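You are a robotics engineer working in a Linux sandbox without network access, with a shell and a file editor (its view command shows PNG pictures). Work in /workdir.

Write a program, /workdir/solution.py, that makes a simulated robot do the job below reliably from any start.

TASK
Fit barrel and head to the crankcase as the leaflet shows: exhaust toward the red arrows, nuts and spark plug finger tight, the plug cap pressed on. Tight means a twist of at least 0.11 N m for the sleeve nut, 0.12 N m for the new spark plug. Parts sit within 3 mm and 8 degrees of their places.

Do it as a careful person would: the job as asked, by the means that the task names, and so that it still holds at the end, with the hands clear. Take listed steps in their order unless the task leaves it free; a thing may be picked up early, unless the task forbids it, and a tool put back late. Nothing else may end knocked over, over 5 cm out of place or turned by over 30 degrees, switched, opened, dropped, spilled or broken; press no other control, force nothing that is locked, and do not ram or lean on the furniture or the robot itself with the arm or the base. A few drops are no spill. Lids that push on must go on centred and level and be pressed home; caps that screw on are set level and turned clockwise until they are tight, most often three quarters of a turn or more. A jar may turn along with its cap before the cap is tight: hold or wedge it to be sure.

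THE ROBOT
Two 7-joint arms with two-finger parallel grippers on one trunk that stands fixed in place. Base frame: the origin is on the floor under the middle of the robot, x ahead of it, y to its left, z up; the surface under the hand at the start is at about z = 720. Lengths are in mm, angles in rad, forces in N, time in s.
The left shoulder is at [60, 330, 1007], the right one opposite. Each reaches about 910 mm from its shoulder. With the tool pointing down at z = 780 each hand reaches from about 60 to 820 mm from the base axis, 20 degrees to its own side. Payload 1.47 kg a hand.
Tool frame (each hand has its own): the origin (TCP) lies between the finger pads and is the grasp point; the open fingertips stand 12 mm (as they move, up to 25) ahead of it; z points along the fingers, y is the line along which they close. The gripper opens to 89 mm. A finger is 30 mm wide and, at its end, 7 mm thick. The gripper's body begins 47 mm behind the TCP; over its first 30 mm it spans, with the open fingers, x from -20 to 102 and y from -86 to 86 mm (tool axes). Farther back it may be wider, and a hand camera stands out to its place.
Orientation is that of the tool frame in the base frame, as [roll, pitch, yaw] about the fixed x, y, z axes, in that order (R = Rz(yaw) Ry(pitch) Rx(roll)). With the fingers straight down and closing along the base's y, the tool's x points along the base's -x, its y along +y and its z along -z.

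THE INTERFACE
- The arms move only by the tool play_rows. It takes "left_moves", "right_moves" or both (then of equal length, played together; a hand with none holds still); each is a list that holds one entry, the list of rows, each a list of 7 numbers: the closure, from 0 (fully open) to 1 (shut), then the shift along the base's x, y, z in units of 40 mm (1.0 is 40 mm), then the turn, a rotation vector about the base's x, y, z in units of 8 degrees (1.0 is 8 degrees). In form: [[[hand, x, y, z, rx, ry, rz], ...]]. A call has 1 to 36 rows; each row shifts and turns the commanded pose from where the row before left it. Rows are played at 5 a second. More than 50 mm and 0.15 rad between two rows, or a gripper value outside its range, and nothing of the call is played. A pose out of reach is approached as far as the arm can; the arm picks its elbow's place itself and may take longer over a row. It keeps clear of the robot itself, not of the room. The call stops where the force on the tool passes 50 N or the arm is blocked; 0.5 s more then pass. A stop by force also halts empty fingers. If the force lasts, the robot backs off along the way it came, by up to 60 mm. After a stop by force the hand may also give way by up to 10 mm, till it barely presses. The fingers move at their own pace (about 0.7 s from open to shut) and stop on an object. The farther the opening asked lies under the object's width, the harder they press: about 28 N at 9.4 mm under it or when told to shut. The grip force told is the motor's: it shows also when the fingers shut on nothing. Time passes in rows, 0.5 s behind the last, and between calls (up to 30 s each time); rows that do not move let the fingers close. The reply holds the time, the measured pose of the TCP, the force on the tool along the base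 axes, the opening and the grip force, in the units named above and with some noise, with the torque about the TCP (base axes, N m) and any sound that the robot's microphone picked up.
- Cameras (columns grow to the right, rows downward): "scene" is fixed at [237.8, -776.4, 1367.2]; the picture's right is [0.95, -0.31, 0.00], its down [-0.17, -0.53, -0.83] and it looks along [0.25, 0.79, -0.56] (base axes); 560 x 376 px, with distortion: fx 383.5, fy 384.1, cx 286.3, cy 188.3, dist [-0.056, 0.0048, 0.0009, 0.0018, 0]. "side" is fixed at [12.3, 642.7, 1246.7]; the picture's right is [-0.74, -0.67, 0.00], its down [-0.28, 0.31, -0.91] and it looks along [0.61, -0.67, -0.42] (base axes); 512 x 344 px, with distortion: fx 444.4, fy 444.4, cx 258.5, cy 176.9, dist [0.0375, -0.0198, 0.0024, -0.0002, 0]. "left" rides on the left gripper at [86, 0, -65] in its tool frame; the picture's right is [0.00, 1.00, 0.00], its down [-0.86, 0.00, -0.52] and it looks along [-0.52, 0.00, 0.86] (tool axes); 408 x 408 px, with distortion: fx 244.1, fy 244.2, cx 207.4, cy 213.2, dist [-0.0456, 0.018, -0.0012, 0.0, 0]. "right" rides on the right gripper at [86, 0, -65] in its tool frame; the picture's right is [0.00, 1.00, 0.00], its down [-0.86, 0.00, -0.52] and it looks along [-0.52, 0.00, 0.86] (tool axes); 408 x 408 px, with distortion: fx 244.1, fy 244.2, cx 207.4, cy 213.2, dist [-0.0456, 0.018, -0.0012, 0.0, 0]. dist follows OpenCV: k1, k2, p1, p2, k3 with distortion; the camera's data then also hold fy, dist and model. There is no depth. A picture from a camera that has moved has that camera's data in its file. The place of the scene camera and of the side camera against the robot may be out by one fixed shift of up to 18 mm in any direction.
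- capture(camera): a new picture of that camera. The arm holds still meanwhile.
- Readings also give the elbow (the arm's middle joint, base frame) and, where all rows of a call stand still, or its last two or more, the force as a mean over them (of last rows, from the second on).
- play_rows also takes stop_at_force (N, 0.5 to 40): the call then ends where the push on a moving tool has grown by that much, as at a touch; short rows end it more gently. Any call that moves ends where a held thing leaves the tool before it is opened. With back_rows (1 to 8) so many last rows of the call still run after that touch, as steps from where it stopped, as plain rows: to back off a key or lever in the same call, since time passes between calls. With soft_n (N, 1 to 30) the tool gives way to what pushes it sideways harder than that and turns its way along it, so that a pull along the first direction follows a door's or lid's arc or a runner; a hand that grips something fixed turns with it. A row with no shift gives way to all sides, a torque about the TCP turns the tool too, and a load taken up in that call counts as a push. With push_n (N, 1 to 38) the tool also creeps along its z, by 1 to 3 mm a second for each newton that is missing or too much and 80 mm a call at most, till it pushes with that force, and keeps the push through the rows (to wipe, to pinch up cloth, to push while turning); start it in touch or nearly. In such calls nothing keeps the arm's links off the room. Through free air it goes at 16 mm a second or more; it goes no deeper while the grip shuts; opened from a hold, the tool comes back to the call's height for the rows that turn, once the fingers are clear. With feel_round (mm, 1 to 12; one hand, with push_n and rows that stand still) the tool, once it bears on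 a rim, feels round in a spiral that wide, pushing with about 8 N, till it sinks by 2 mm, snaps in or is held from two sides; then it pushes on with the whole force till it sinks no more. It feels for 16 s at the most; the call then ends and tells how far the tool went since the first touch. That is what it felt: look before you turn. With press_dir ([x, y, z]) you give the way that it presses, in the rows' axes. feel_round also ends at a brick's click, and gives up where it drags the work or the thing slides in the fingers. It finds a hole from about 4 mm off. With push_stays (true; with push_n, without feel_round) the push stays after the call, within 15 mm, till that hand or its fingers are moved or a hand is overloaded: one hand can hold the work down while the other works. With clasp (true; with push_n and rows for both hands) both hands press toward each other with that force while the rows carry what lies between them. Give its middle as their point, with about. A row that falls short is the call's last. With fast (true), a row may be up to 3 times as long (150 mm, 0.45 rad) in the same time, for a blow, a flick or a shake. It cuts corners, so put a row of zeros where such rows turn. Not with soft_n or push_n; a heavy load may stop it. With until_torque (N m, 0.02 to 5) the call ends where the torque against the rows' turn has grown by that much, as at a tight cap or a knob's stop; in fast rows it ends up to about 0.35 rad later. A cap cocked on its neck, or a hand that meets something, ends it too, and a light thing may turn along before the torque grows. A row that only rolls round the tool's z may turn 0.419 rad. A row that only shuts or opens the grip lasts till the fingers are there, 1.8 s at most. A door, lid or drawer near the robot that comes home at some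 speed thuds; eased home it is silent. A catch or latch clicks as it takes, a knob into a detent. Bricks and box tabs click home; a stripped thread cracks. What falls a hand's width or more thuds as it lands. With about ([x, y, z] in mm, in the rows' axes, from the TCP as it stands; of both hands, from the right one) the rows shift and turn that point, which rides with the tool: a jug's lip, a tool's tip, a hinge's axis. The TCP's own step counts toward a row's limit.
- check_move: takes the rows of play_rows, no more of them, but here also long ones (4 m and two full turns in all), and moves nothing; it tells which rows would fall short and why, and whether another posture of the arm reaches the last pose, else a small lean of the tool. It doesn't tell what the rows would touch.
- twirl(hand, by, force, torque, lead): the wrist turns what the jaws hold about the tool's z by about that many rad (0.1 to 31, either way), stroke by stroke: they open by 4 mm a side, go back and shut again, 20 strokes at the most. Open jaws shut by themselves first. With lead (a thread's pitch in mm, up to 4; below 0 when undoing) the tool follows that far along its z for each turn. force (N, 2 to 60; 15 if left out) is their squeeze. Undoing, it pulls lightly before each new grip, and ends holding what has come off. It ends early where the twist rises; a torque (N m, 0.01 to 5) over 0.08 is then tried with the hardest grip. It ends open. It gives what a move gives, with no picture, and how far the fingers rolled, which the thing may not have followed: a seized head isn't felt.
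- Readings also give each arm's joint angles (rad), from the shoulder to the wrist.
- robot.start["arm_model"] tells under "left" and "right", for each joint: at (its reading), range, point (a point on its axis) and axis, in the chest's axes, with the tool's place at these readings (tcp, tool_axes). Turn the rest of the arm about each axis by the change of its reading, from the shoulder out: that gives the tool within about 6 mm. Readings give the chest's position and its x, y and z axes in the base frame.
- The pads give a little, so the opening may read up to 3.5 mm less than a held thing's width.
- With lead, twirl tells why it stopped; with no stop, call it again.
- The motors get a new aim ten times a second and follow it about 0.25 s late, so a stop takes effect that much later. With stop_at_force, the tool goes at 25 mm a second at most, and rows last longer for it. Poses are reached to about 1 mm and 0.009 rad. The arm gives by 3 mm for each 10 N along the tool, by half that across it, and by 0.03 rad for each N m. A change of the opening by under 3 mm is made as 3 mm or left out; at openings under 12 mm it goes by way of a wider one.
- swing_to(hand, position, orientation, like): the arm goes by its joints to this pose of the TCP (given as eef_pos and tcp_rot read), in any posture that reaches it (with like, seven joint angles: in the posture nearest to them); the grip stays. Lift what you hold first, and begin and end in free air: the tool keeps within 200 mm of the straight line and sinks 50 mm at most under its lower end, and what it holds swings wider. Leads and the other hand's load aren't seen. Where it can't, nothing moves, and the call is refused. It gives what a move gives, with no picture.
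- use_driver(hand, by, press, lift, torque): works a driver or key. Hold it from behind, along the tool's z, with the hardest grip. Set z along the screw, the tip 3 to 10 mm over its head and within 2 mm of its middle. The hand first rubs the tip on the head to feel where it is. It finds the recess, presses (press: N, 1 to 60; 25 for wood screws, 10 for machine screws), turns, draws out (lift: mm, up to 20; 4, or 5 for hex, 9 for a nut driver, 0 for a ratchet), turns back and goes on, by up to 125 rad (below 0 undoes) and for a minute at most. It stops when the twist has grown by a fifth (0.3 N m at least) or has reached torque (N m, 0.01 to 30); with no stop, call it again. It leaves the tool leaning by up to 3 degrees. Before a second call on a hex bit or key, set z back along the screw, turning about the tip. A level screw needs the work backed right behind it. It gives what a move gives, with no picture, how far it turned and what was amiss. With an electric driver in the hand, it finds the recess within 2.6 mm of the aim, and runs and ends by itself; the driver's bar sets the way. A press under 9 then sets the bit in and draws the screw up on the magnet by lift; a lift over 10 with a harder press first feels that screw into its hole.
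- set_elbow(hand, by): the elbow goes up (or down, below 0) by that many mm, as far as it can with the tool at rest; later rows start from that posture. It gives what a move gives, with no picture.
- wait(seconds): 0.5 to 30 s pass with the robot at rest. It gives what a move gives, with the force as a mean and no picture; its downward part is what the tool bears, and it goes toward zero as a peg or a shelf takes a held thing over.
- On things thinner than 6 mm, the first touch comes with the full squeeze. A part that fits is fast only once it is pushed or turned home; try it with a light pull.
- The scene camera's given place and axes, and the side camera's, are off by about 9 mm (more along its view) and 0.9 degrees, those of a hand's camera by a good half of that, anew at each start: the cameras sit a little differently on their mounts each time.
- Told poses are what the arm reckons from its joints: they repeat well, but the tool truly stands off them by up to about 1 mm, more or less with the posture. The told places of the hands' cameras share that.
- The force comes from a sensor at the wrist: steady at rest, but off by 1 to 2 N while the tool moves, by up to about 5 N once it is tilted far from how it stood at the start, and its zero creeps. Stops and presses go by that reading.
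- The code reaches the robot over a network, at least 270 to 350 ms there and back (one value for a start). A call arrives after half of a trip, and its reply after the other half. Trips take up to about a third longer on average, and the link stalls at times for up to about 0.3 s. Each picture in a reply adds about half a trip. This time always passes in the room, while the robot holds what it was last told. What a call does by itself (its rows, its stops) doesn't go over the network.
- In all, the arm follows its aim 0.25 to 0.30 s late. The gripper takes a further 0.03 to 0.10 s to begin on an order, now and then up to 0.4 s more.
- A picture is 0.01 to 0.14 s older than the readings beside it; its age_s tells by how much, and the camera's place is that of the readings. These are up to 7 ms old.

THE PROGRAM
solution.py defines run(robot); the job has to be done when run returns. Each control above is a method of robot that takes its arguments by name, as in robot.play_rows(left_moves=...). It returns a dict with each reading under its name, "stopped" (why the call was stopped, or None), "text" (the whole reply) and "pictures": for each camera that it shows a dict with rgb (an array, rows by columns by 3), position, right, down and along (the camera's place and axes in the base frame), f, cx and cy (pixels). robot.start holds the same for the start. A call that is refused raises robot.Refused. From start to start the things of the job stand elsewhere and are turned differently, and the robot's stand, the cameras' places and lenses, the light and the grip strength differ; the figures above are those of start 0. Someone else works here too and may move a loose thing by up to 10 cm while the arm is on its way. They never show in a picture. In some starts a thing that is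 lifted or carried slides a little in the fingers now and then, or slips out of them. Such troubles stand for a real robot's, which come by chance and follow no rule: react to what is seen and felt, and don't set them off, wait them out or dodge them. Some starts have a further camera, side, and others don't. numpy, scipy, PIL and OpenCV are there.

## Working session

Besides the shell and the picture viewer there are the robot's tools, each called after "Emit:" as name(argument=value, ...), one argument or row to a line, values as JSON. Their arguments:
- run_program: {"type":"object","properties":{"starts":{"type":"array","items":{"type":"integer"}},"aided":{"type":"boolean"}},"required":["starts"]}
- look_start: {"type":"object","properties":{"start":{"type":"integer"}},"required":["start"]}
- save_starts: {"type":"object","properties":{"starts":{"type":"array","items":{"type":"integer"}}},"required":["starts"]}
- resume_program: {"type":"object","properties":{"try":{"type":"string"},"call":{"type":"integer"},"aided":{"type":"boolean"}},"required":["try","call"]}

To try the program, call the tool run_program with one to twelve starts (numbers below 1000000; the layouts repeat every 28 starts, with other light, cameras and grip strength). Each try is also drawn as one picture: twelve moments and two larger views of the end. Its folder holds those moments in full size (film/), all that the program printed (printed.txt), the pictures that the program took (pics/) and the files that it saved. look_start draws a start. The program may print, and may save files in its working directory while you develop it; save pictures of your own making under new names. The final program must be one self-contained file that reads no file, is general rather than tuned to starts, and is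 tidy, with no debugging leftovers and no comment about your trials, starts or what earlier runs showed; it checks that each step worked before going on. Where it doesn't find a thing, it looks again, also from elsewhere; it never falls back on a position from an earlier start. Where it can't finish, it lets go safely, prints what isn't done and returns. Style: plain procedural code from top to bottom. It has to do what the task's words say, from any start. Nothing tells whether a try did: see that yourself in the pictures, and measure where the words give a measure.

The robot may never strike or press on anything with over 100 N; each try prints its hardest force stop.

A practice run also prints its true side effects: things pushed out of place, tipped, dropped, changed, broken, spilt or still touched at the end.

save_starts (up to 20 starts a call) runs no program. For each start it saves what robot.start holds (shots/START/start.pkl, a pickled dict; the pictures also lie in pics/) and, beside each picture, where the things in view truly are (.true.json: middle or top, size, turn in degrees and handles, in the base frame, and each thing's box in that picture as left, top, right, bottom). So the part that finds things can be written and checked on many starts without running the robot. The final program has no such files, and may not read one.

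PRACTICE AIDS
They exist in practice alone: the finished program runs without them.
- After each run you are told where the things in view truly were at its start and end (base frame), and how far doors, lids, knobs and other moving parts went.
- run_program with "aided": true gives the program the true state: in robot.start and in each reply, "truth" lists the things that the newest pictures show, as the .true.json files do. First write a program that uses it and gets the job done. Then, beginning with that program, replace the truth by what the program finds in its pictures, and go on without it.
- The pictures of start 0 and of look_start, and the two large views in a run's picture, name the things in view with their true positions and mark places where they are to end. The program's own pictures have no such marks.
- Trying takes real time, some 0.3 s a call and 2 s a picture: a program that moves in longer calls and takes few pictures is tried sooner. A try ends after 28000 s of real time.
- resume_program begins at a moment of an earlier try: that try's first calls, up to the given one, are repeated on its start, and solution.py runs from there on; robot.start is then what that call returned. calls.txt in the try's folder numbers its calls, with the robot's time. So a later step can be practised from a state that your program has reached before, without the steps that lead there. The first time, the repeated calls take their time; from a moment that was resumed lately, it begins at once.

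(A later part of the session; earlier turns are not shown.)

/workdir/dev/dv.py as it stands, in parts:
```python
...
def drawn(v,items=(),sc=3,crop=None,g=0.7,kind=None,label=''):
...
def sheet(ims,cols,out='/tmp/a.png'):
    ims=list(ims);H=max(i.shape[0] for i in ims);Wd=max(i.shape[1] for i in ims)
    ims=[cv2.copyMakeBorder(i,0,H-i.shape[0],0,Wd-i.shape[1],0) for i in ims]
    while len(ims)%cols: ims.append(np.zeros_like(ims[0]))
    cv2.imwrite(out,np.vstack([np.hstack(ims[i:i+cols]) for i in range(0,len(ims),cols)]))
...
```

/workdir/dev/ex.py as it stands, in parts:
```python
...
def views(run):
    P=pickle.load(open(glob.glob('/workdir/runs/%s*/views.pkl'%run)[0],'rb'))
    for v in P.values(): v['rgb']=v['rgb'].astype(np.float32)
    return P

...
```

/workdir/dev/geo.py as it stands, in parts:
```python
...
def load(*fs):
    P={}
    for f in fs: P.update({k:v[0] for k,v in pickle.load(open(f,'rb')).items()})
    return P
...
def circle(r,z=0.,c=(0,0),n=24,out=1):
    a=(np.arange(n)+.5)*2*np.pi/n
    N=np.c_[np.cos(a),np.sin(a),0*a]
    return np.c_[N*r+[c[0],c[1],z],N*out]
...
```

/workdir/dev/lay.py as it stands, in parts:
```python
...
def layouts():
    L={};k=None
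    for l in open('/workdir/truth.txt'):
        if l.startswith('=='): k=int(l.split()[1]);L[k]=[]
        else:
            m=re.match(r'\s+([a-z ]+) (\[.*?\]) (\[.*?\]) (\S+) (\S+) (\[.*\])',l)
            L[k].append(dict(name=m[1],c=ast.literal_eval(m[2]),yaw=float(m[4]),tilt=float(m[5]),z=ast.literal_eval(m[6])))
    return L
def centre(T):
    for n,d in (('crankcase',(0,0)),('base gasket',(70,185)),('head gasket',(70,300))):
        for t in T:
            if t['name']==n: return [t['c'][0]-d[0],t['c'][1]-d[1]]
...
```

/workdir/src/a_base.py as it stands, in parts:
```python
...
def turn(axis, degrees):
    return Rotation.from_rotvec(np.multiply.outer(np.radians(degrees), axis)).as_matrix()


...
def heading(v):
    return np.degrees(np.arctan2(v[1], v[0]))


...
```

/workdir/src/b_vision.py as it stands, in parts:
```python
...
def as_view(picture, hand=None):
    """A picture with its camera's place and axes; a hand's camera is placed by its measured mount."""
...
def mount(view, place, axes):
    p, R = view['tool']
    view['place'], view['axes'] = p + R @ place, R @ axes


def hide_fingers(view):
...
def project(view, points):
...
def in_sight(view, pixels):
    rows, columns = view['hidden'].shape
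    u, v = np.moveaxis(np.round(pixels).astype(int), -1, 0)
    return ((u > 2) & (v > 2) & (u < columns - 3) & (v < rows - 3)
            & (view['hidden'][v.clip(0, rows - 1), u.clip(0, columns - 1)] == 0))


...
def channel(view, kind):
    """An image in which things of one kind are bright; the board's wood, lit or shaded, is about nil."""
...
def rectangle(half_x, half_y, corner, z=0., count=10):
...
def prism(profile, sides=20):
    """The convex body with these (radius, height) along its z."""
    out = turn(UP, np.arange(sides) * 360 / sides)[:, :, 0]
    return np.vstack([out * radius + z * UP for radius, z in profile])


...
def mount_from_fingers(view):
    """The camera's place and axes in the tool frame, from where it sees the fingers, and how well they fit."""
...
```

```bash
cd /workdir; ls shots | wc -l; ls shots | tr '\n' ' '; cat > src/d_find.py <<'E'


# ----------------------------------------------------------- finding things

def plan_view(view, kind, middle, half_x, half_y, cell):
    """A channel of a picture as it would look from straight above, at the middle's height; rows run along y."""
    x, y = np.meshgrid(np.arange(-half_x, half_x + cell / 2, cell), np.arange(-half_y, half_y + cell / 2, cell))
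    points = middle + np.stack([x, y, 0 * x], -1)
    pixels = project(view, points).astype(np.float32)
    return cv2.remap(channel(view, kind), pixels, None, cv2.INTER_LINEAR), in_sight(view, pixels), points


def engine_guess(views, not_at):
    """Where the pictures best show the crankcase's green plate with wood all round it, and how clearly."""
    total = 0
    for view in views:
        green, seen, points = plan_view(view, 'green', np.array([550., 50., PLATE]), 450, 700, 5)
        blue, light = (plan_view(view, kind, points[140, 90], 450, 700, 5)[0] for kind in ('steel', 'light'))
        level = (light / 12) ** 2 + 15
        plate = np.float32(seen & (green > 0.3 * level) & (blue < 1.3 * green + 0.15 * level))
        wood = np.float32(seen & (np.abs(green) < 0.14 * level) & (np.abs(blue) < 0.25 * level))
        inside, around = cv2.blur(plate, (31, 37)), cv2.blur(plate, (47, 53))
        total = total + np.maximum(3 * inside - 4.3 * around, 0) * (0.3 + cv2.blur(wood, (55, 140)))
    for place in not_at:
        total[np.linalg.norm(points - place, axis=2) < 80] = 0
    best = np.unravel_index(total.argmax(), total.shape)
    return points[best], total[best]
E
cat > dev/t_rough.py <<'E'
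exec(open('/workdir/dev/dv.py').read())
import sys;sys.path.insert(0,'/workdir/dev');import lay
L=lay.layouts()
for s in sorted(map(int,os.listdir('/workdir/shots'))):
    st=pickle.load(open('/workdir/shots/%d/start.pkl'%s,'rb'));W['now']=st
    vs=[as_view(p,n if n in HANDS else None) for n,p in st['pictures'].items()]
    p,sc=engine_guess(vs,[]);p2,sc2=engine_guess(vs,[p])
    print(s,len(vs),np.round(p[:2]-lay.centre(L[s%28])).astype(int),'%.2f %.2f'%(sc,sc2),end=' | ')
E
python dev/t_rough.py
```

```text
36
0 1 10 1000 1001 11 12 13 14 15 16 17 18 19 2 20 21 22 23 24 25 26 27 28 29 3 31 4 5 56 57 59 6 7 8 9 0 4 [-3  0] 1.11 0.40 | 1 4 [-13  -5] 0.73 0.33 | 2 4 [12  5] 0.90 0.54 | 3 4 [2 5] 0.90 0.36 | 4 4 [ 2 15] 0.69 0.35 | 5 4 [2 0] 0.86 0.58 | 6 4 [7 5] 0.86 0.42 | 7 4 [2 0] 1.05 0.36 | 8 4 [ 17 -15] 0.58 0.43 | 9 4 [2 5] 0.87 0.50 | 10 4 [12 -5] 1.00 0.52 | 11 4 [12  5] 0.95 0.38 | 12 4 [12  5] 0.79 0.46 | 13 4 [-28  -5] 0.56 0.33 | 14 4 [7 5] 1.00 0.58 | 15 4 [ 7 -5] 0.91 0.38 | 16 4 [-3 -5] 0.94 0.55 | 17 4 [-18 -20] 0.53 0.34 | 18 4 [  2 -10] 0.96 0.56 | 19 4 [7 5] 0.66 0.56 | 20 4 [-3  5] 1.19 0.35 | 21 4 [-3 -5] 0.83 0.46 | 22 4 [2 5] 0.72 0.41 | 23 4 [ 12 -10] 0.68 0.53 | 24 4 [102 200] 0.59 0.32 | 25 4 [12 15] 1.17 0.58 | 26 4 [12  0] 0.79 0.62 | 27 4 [-8  0] 1.34 0.56 | 28 4 [-3  0] 1.13 0.56 | 29 4 [  7 -10] 1.07 0.68 | 31 4 [-13 -10] 0.88 0.39 | 56 4 [-3 -5] 1.01 0.51 | 57 4 [  2 -10] 1.11 0.44 | 59 4 [ 17 -15] 0.88 0.36 | 1000 4 [17  5] 0.91 0.56 | 1001 4 [ 2 15] 0.62 0.55 | 
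```

```bash
cd /workdir; df -h . | tail -1; ls runs/020_start0/pics runs/016_start2/pics | head -24 | tr '\n' ' '; head -5 runs/016_start2/calls.txt | cut -c1-200; cat > /tmp/v.py <<'E'
exec(open('/workdir/dev/ex.py').read())
W['mount']={}
ims=[]
for r,n in (('016_start2','left c0'),('016_start8','right c1'),('016_start12','left c2'),('016_start19','right c3'),('015_start6','left c1'),('015_start11','right c0')):
    v=views(r)[n];ims.append(drawn(v,sc=1.5,label=r+n))
sheet(ims,3)
E
python /tmp/v.py
```

```text
/dev/vda        252G  2.0G   80G   3% /
runs/016_start2/pics: 000_left.json 000_left.png 000_right.json 000_right.png 000_scene.json 000_scene.png 000_side.json 000_side.png 005_left.json 005_left.png 008_left.json 008_left.png 010_left.json 010_left.png 013_left.json 013_left.png 021_left.json 021_left.png 024_left.json 024_left.png 028_left.json 028_left.png 031_left.json 1 3.5 s swing_to
2 7.1 s swing_to
3 10.8 s swing_to
4 11.2 s capture
5 14.0 s swing_to
```

View /tmp/a.png

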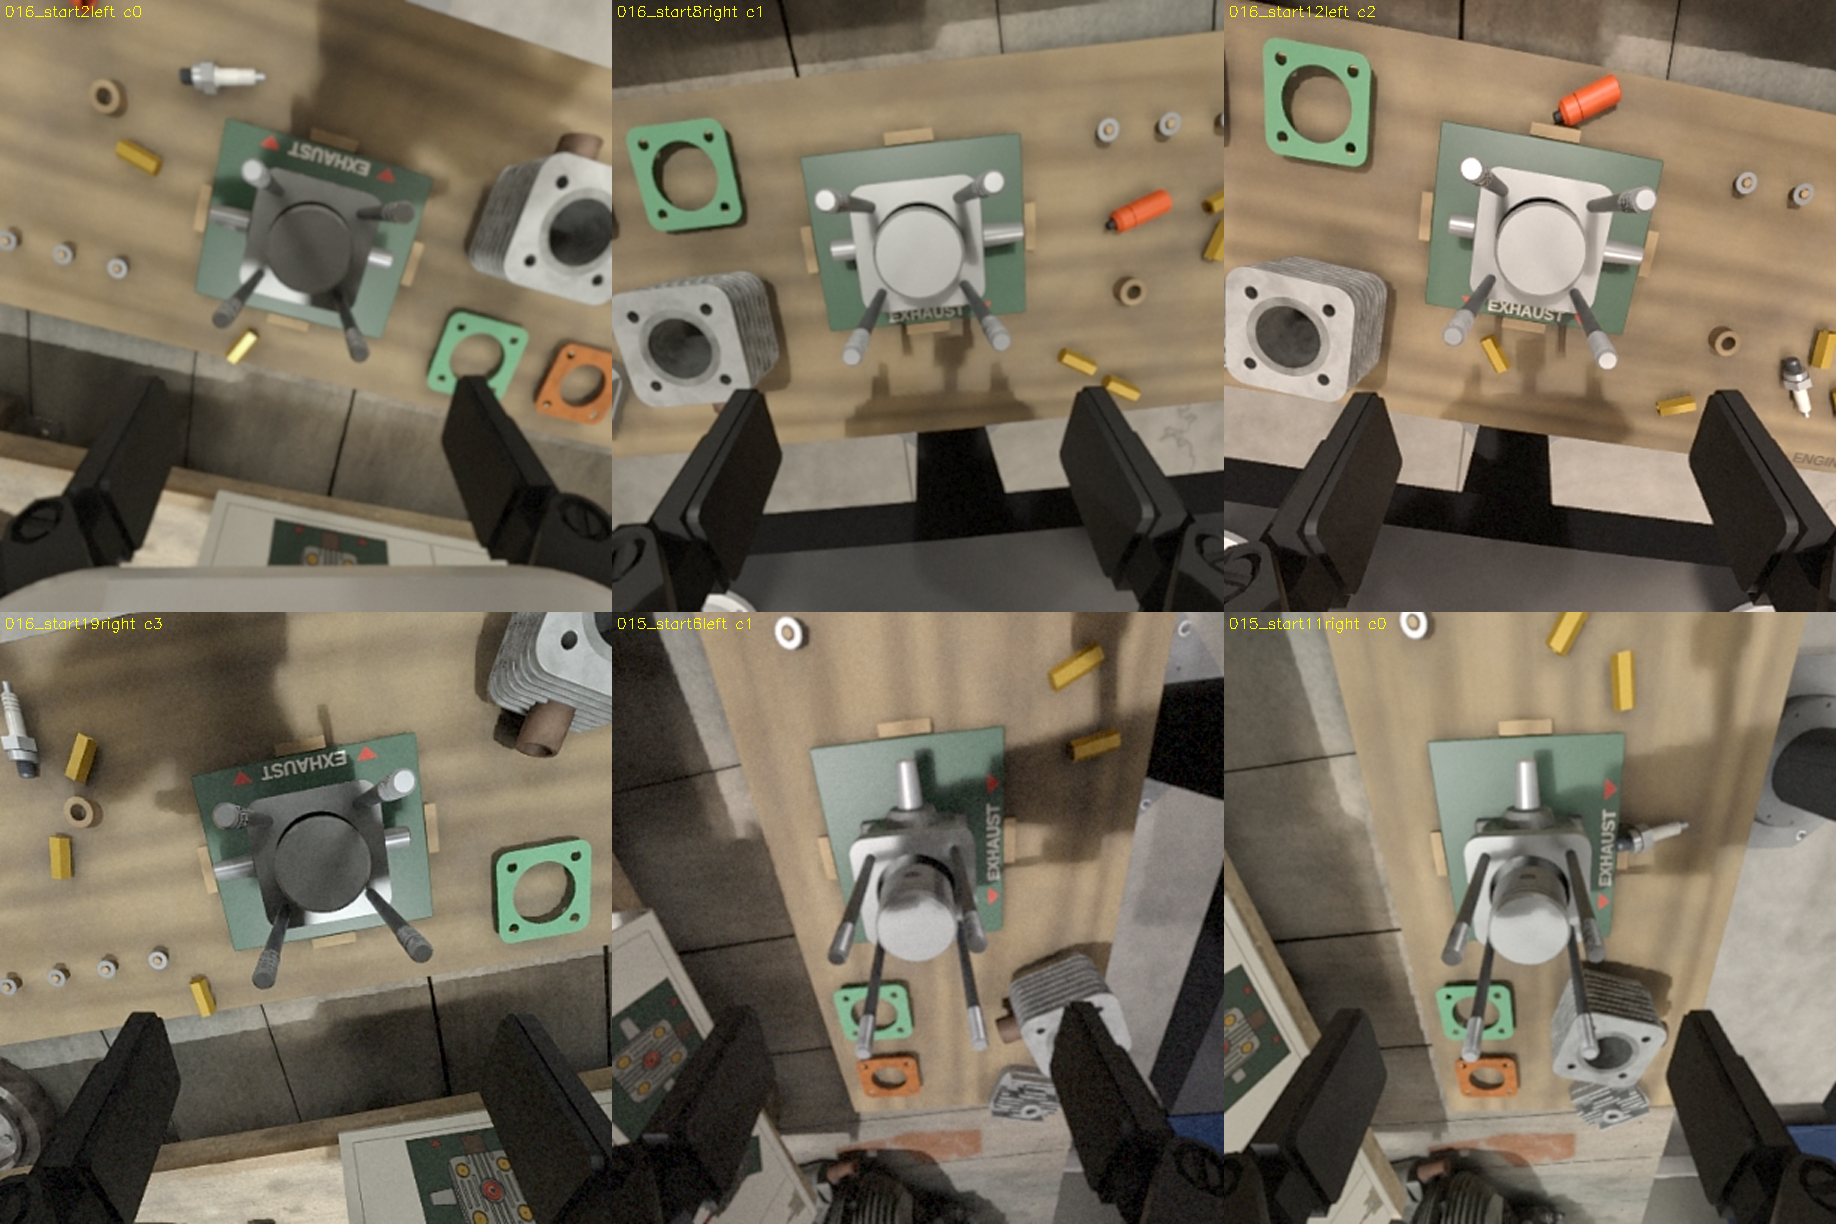

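```bash
cd /workdir; cat > /tmp/v.py <<'E'
exec(open('/workdir/dev/ex.py').read())
import sys;sys.path.insert(0,'/workdir/dev');import lay
L=lay.layouts();ims=[]
PL=[np.array([(x,y,z) for x in(-75,75) for y in(-90,90) for z in(-8,0)],float)]
for r in ('016_start2','016_start8','016_start12','016_start19','015_start6','015_start11','015_start0'):
    V=views(r);c=np.array([*lay.centre(L[int(r[9:])]),0.]);W['engine']=(c,np.eye(3))
    for h in HANDS:
        pl,ax,sc=mount_from_fingers(V[h+' f88']);out=[]
        for n,v in V.items():
            if n.startswith(h+' c'):
                mount(v,pl,ax);hide_fingers(v)
                g,gs=engine_guess([v],[])
                p,R,s=fit([v],PL,'green',g,np.eye(3),(20,20,0,0,0,5),spans=(16,10,6,3,2))
                o='%.1f [%.1f %.1f %.1f %.2f]'%(gs,*(p-c)[:2],heading(R[:,0]),s)
                for rad in (4.,):
                    ST=[prism([(rad,-24),(rad,-1),(rad-1,0)])+k for k in STUDS]
                    p2,R2,s=fit([v],ST,'steel',np.r_[p[:2],938],R,(3,3,0,0,0,1),spans=(6,4,2,2))
                    o+=' (%.1f %.1f %.1f %.2f)'%(*(p2-c)[:2],heading(R2[:,0]),s)
                out.append(o)
                if n[-1]=='1' and h=='left': ims.append(drawn(v,[(ST,p2,R2)],sc=2.5,crop=(95,),kind='steel'))
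        print(r,h,'%.2f'%sc,' | '.join(out))
sheet(ims,4)
E
python /tmp/v.py
```

```text
016_start2 left 0.99 0.1 [47.3 147.7 -1.0 0.22] (48.9 150.7 -1.1 0.13) | 0.1 [42.7 139.7 1.5 0.21] (41.5 138.6 2.0 0.10) | 0.1 [-45.9 -1.4 0.3 0.38] (-44.3 -2.4 1.5 0.13) | 0.1 [0.6 -0.0 0.2 0.82] (0.1 -0.3 0.4 0.42)
016_start2 right 1.00 0.1 [37.4 139.6 0.4 0.23] (36.6 141.0 0.4 0.14) | 0.1 [-42.9 0.4 0.3 0.37] (-40.6 1.3 0.6 0.14) | 0.1 [-39.8 0.2 0.3 0.36] (-40.2 0.0 1.1 0.10) | 0.1 [106.6 139.8 0.2 0.24] (106.6 139.8 0.2 0.00)
016_start8 left 0.97 0.2 [-0.4 -0.7 -0.2 0.91] (0.2 -0.9 -0.8 0.48) | 0.2 [0.5 -0.4 0.0 0.90] (-0.3 0.3 0.1 0.48) | 0.2 [-1.2 0.3 -0.1 0.88] (-1.6 -0.2 -0.3 0.42) | 0.2 [-0.2 -0.5 -0.1 0.81] (-0.0 -1.4 -0.4 0.44)
016_start8 right 0.97 0.2 [36.3 141.5 -0.5 0.26] (35.6 141.6 -0.7 0.16) | 0.1 [-1.6 1.3 0.0 0.94] (-1.7 1.3 0.5 0.34) | 0.1 [-21.7 0.1 0.1 0.46] (-23.2 -1.6 0.7 0.13) | 0.1 [106.1 141.2 0.3 0.26] (105.9 140.2 0.3 0.14)
016_start12 left 1.00 0.1 [97.3 138.3 -8.1 0.11] (99.4 139.2 -8.0 0.12) | 0.1 [33.5 140.3 -3.7 0.18] (32.4 145.6 -2.1 0.20) | 0.1 [40.2 136.9 2.7 0.16] (40.8 135.9 2.8 0.16) | 0.0 [76.8 82.2 -2.5 0.09] (76.6 82.3 -2.6 0.33)
016_start12 right 1.00 0.1 [34.5 149.0 -9.1 0.21] (33.1 148.3 -9.0 0.27) | 0.1 [34.8 223.8 1.9 0.27] (34.8 223.8 1.9 0.00) | 0.0 [-0.7 -0.3 -0.1 0.87] (-0.3 -0.6 0.3 0.51) | 0.1 [107.7 139.7 1.4 0.36] (106.4 140.2 1.6 0.36)
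016_start19 left 0.87 0.1 [106.5 139.8 -0.3 0.35] (107.6 136.4 -0.5 0.27) | 0.1 [31.7 143.1 -4.9 0.19] (32.9 144.9 -5.3 0.30) | 0.1 [0.2 -0.1 0.2 0.93] (-0.6 -0.2 -0.2 0.40) | 0.1 [0.5 0.5 0.1 0.88] (-0.1 -0.8 0.2 0.48)
016_start19 right 0.97 0.2 [37.8 139.2 -0.6 0.34] (39.3 142.1 0.4 0.21) | 0.2 [0.3 -0.1 -0.1 0.93] (-0.2 -0.8 -0.3 0.40) | 0.2 [-0.9 -0.7 -0.1 0.83] (0.0 -0.7 0.4 0.49) | 0.1 [-0.7 -0.8 0.0 0.96] (0.4 0.5 0.3 0.51)
015_start6 left 0.94 0.1 [112.2 144.8 4.0 0.22] (112.1 145.3 4.4 0.28) | 0.1 [92.8 167.7 3.3 0.23] (92.8 167.1 3.3 0.20) | 0.2 [35.0 139.7 0.0 0.36] (33.9 144.0 0.2 0.36) | 0.2 [-0.7 0.1 -0.1 0.68] (-0.7 -0.1 -0.2 0.34) | 0.1 [-0.8 -0.6 -0.1 0.77] (-1.1 -0.1 0.3 0.39)
015_start6 right 0.69 0.1 [0.4 -0.7 -0.1 0.71] (0.0 0.0 -0.3 0.29) | 0.3 [1.1 -0.3 -0.3 0.77] (0.1 -0.1 -0.5 0.40) | 0.3 [0.0 0.5 -0.2 0.79] (-1.6 1.0 -0.7 0.31) | 0.1 [-0.9 0.4 -0.1 0.77] (-0.5 -1.5 0.8 0.30) | 0.1 [105.0 135.7 -2.8 0.19] (105.0 135.8 -2.8 0.20)
015_start11 left 0.80 0.1 [104.8 143.9 0.1 0.30] (104.4 144.4 0.5 0.20) | 0.1 [2.0 -0.3 0.6 0.72] (0.9 -0.3 0.8 0.30)
015_start11 right 0.84 0.1 [110.0 244.8 -1.7 0.28] (107.6 245.2 -1.9 0.15) | 0.2 [-0.3 1.3 -0.1 0.79] (-0.9 0.9 -2.1 0.31) | 0.3 [-1.9 0.9 -0.1 0.81] (-2.4 -0.2 -0.8 0.31) | 0.1 [-1.4 -1.6 -0.2 0.77] (-0.4 -2.6 0.6 0.33) | 0.1 [108.2 135.7 -1.0 0.28] (109.9 136.1 -1.1 0.26)
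015_start0 left 0.92 0.1 [0.8 1.3 0.2 0.83] (1.8 1.2 -0.5 0.41) | 0.1 [-0.7 1.9 0.5 0.78] (0.7 2.9 0.1 0.40) | 0.3 [-0.8 -0.2 0.4 0.82] (-1.3 0.3 0.3 0.23) | 0.3 [0.1 -0.5 0.4 0.77] (0.1 0.3 -0.1 0.31) | 0.2 [1.3 -0.9 0.4 0.72] (0.9 -0.7 0.5 0.30)
015_start0 right 0.75 0.1 [0.3 1.9 -0.1 0.78] (0.1 1.4 0.2 0.34) | 0.4 [-1.5 1.5 -0.0 0.79] (-2.0 0.4 -0.0 0.31) | 0.4 [-2.4 0.3 -0.0 0.79] (-1.6 2.3 -0.9 0.35) | 0.2 [-1.7 -2.0 -0.0 0.78] (-0.2 -2.3 0.2 0.30) | 0.2 [0.5 -1.5 -0.1 0.79] (1.9 -1.3 0.3 0.37)
```

View /tmp/a.png

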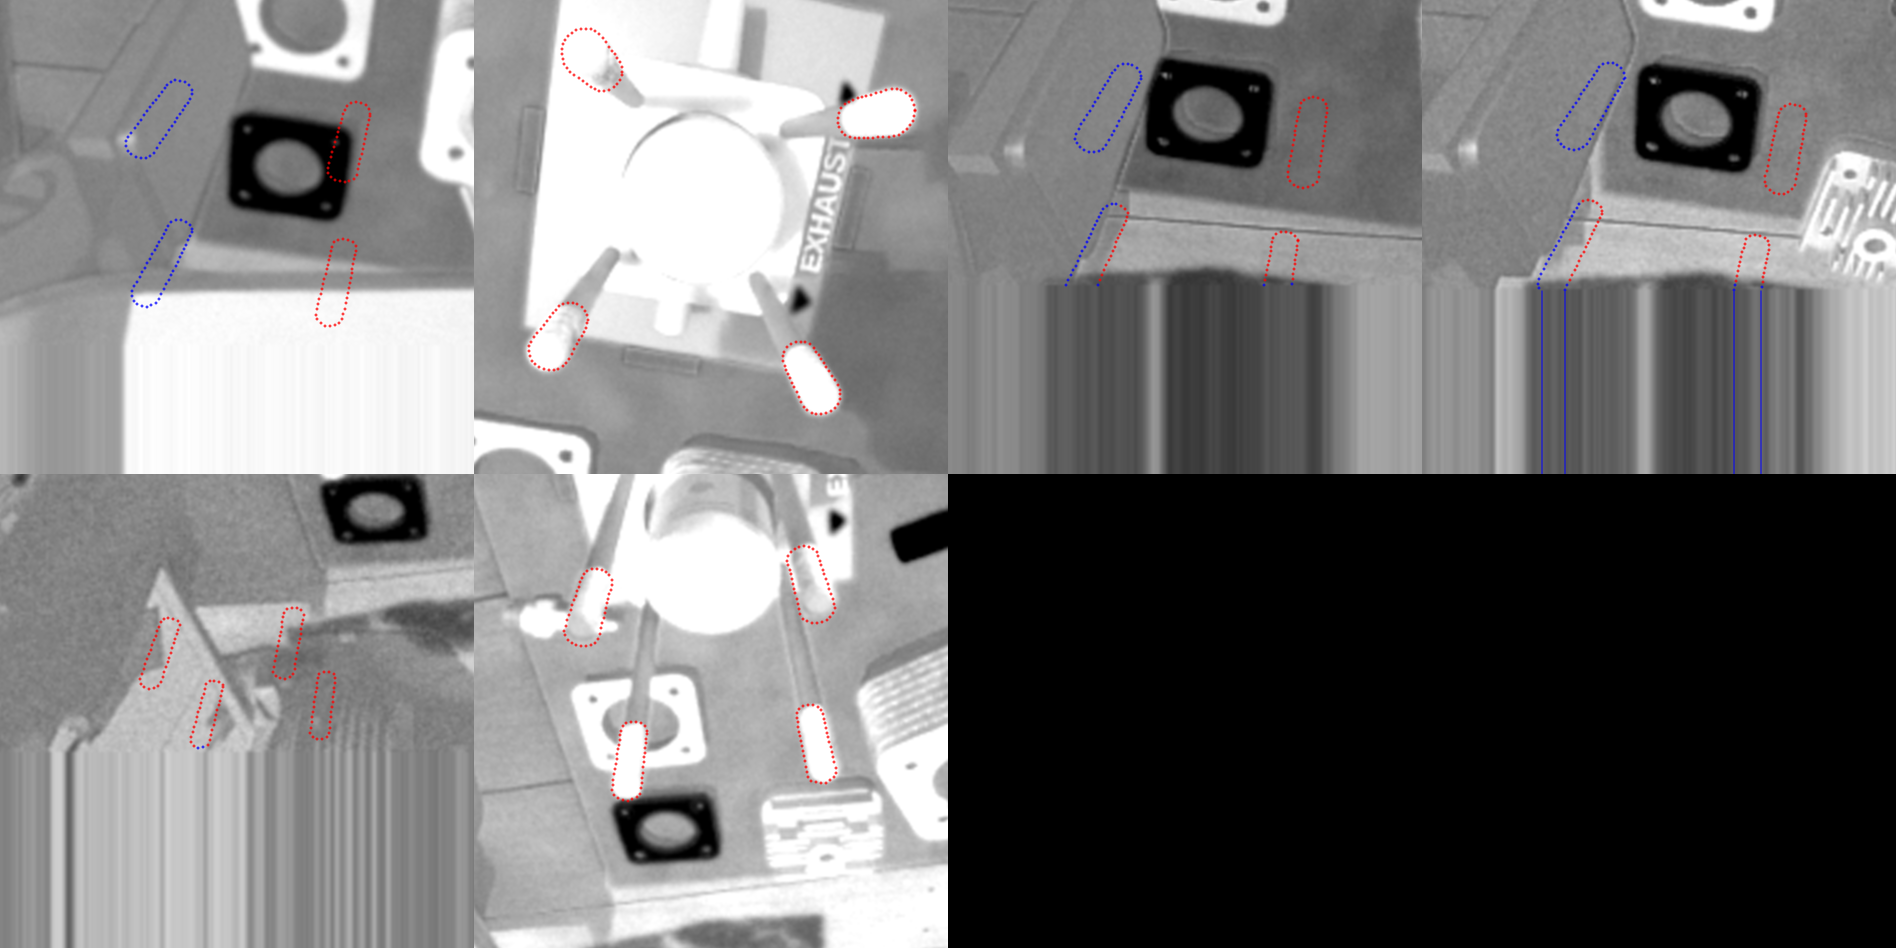

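```bash
cd /workdir; cat > src/d_find.py <<'E'


# ----------------------------------------------------------- finding things

def grid(middle, half_x, half_y, cell):
    """Points of a level plane; rows run along y."""
    x, y = np.meshgrid(np.arange(-half_x, half_x + cell / 2, cell), np.arange(-half_y, half_y + cell / 2, cell))
    return middle + np.stack([x, y, 0 * x], -1)


def plan_view(view, kind, points):
    """A channel of a picture, laid out on a grid of points, and which of them are in sight."""
    pixels = project(view, points).astype(np.float32)
    return cv2.remap(channel(view, kind), pixels, None, cv2.INTER_LINEAR), in_sight(view, pixels)


def search(views, shape, kind, points, yaws, count=3, blur=0.8):
    """The poses on a grid in which a flat shape lies best on the pictures' edges: (score, p, R), best first."""
    cell, slopes, cover = points[0, 1, 0] - points[0, 0, 0], 0, 0
    for view in views:
        image, seen = plan_view(view, kind, points)
        slope = np.array(np.gradient(cv2.GaussianBlur(image, None, blur))[::-1])
        slopes, cover = slopes - seen * slope / (np.hypot(*slope) + 5 / (1 + blur)), cover + seen
    slopes, reach = np.float32(slopes / np.maximum(cover, 1) ** 0.8), int(np.hypot(*shape[:, :2].T).max() / cell) + 1
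    scores = []
    for R in turn(UP, np.array(yaws, float)):
        column, row = np.round(shape[:, :3] @ R.T / cell).astype(int).T[:2] + reach
        stamps = np.zeros((2, 2 * reach + 1, 2 * reach + 1), np.float32)
        np.add.at(stamps, (slice(None), row, column), (shape[:, 3:6] @ R.T).T[:2] / len(shape))
        scores.append(sum(cv2.filter2D(slope, -1, stamp, borderType=cv2.BORDER_CONSTANT)
                          for slope, stamp in zip(slopes, stamps)))
    best, found = np.max(scores, 0), []
    for _ in range(count):
        row, column = np.unravel_index(best.argmax(), best.shape)
        found.append((best[row, column], points[row, column], turn(UP, yaws[np.argmax([s[row, column] for s in scores])])))
        cv2.circle(best, (int(column), int(row)), max(reach // 2, 2), -1, -1)
    return found
E
cat > dev/t_rough.py <<'E'
exec(open('/workdir/dev/ex.py').read())
import sys;sys.path.insert(0,'/workdir/dev');import lay
L=lay.layouts();G=grid(np.array([550.,50,PLATE]),400,600,4)
def rep(vs,s,**k):
    f=search(vs,rectangle(75,90,0,count=25),'green',G,[0],**k);e=[np.linalg.norm(p[:2]-lay.centre(L[s%28])) for _,p,_ in f]
    return '%d:%s %.2f/%.2f'%(s,'%d'%e[0] if e[0]<30 else 'MISS%s'%np.round(e),f[0][0],f[1][0])
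for blur in (2,3.5):
  for s in sorted(map(int,os.listdir('/workdir/shots'))):
    st=pickle.load(open('/workdir/shots/%d/start.pkl'%s,'rb'));W['now']=st
    print(rep([as_view(p,n if n in HANDS else None) for n,p in st['pictures'].items() if n!='side'],s,blur=blur),end=' | ')
  print()
for r in ('016_start2','016_start8','016_start12','016_start19','015_start6','015_start11','015_start0'):
    print([rep([v],int(r[9:])) for n,v in views(r).items() if ' c1' in n or ' c0' in n])
E
python dev/t_rough.py
```

```text
0:1 0.63/0.35 | 1:1 0.74/0.31 | 2:10 0.46/0.31 | 3:3 0.65/0.40 | 4:7 0.45/0.31 | 5:3 0.48/0.29 | 6:13 0.58/0.35 | 7:7 0.70/0.35 | 8:9 0.40/0.26 | 9:3 0.56/0.31 | 10:10 0.58/0.36 | 11:5 0.62/0.40 | 12:13 0.67/0.30 | 13:13 0.42/0.24 | 14:3 0.58/0.29 | 15:4 0.57/0.40 | 16:7 0.66/0.36 | 17:MISS[144. 434.  19.] 0.32/0.29 | 18:11 0.68/0.36 | 19:7 0.62/0.31 | 20:5 0.65/0.46 | 21:7 0.59/0.38 | 22:4 0.65/0.41 | 23:17 0.62/0.33 | 24:3 0.55/0.27 | 25:12 0.59/0.29 | 26:13 0.63/0.37 | 27:7 0.64/0.30 | 28:7 0.64/0.35 | 29:9 0.70/0.31 | 31:17 0.65/0.41 | 56:9 0.73/0.38 | 57:1 0.83/0.38 | 59:MISS[371.   9. 377.] 0.37/0.36 | 1000:13 0.54/0.42 | 1001:5 0.57/0.32 | 
0:3 0.63/0.35 | 1:1 0.74/0.36 | 2:15 0.57/0.33 | 3:5 0.68/0.45 | 4:7 0.46/0.33 | 5:4 0.55/0.33 | 6:13 0.65/0.38 | 7:7 0.71/0.42 | 8:5 0.50/0.28 | 9:5 0.56/0.34 | 10:7 0.64/0.42 | 11:5 0.63/0.47 | 12:9 0.72/0.33 | 13:15 0.48/0.27 | 14:4 0.61/0.35 | 15:3 0.61/0.46 | 16:7 0.67/0.41 | 17:21 0.40/0.33 | 18:11 0.71/0.40 | 19:10 0.66/0.30 | 20:5 0.65/0.50 | 21:7 0.64/0.44 | 22:4 0.69/0.47 | 23:19 0.71/0.35 | 24:3 0.61/0.31 | 25:15 0.64/0.32 | 26:10 0.68/0.38 | 27:7 0.68/0.35 | 28:5 0.66/0.38 | 29:13 0.72/0.35 | 31:14 0.65/0.45 | 56:9 0.72/0.38 | 57:1 0.79/0.44 | 59:19 0.45/0.40 | 1000:13 0.57/0.47 | 1001:7 0.63/0.39 | 
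['2:4 0.68/0.28', '2:3 0.67/0.33', '2:3 0.58/0.31', '2:5 0.66/0.30']
['8:11 0.58/0.34', '8:7 0.60/0.33', '8:3 0.69/0.33', '8:1 0.72/0.30']
['12:7 0.74/0.31', '12:7 0.70/0.33', '12:1 0.70/0.36', '12:1 0.75/0.31']
['19:4 0.73/0.33', '19:3 0.68/0.38', '19:7 0.66/0.30', '19:7 0.72/0.32']
['6:7 0.64/0.33', '6:5 0.58/0.27', '6:1 0.56/0.35', '6:3 0.66/0.33']
['11:1 0.62/0.28', '11:3 0.61/0.33', '11:3 0.65/0.35']
['0:5 0.64/0.33', '0:5 0.59/0.32', '0:7 0.56/0.32', '0:8 0.64/0.33']
```

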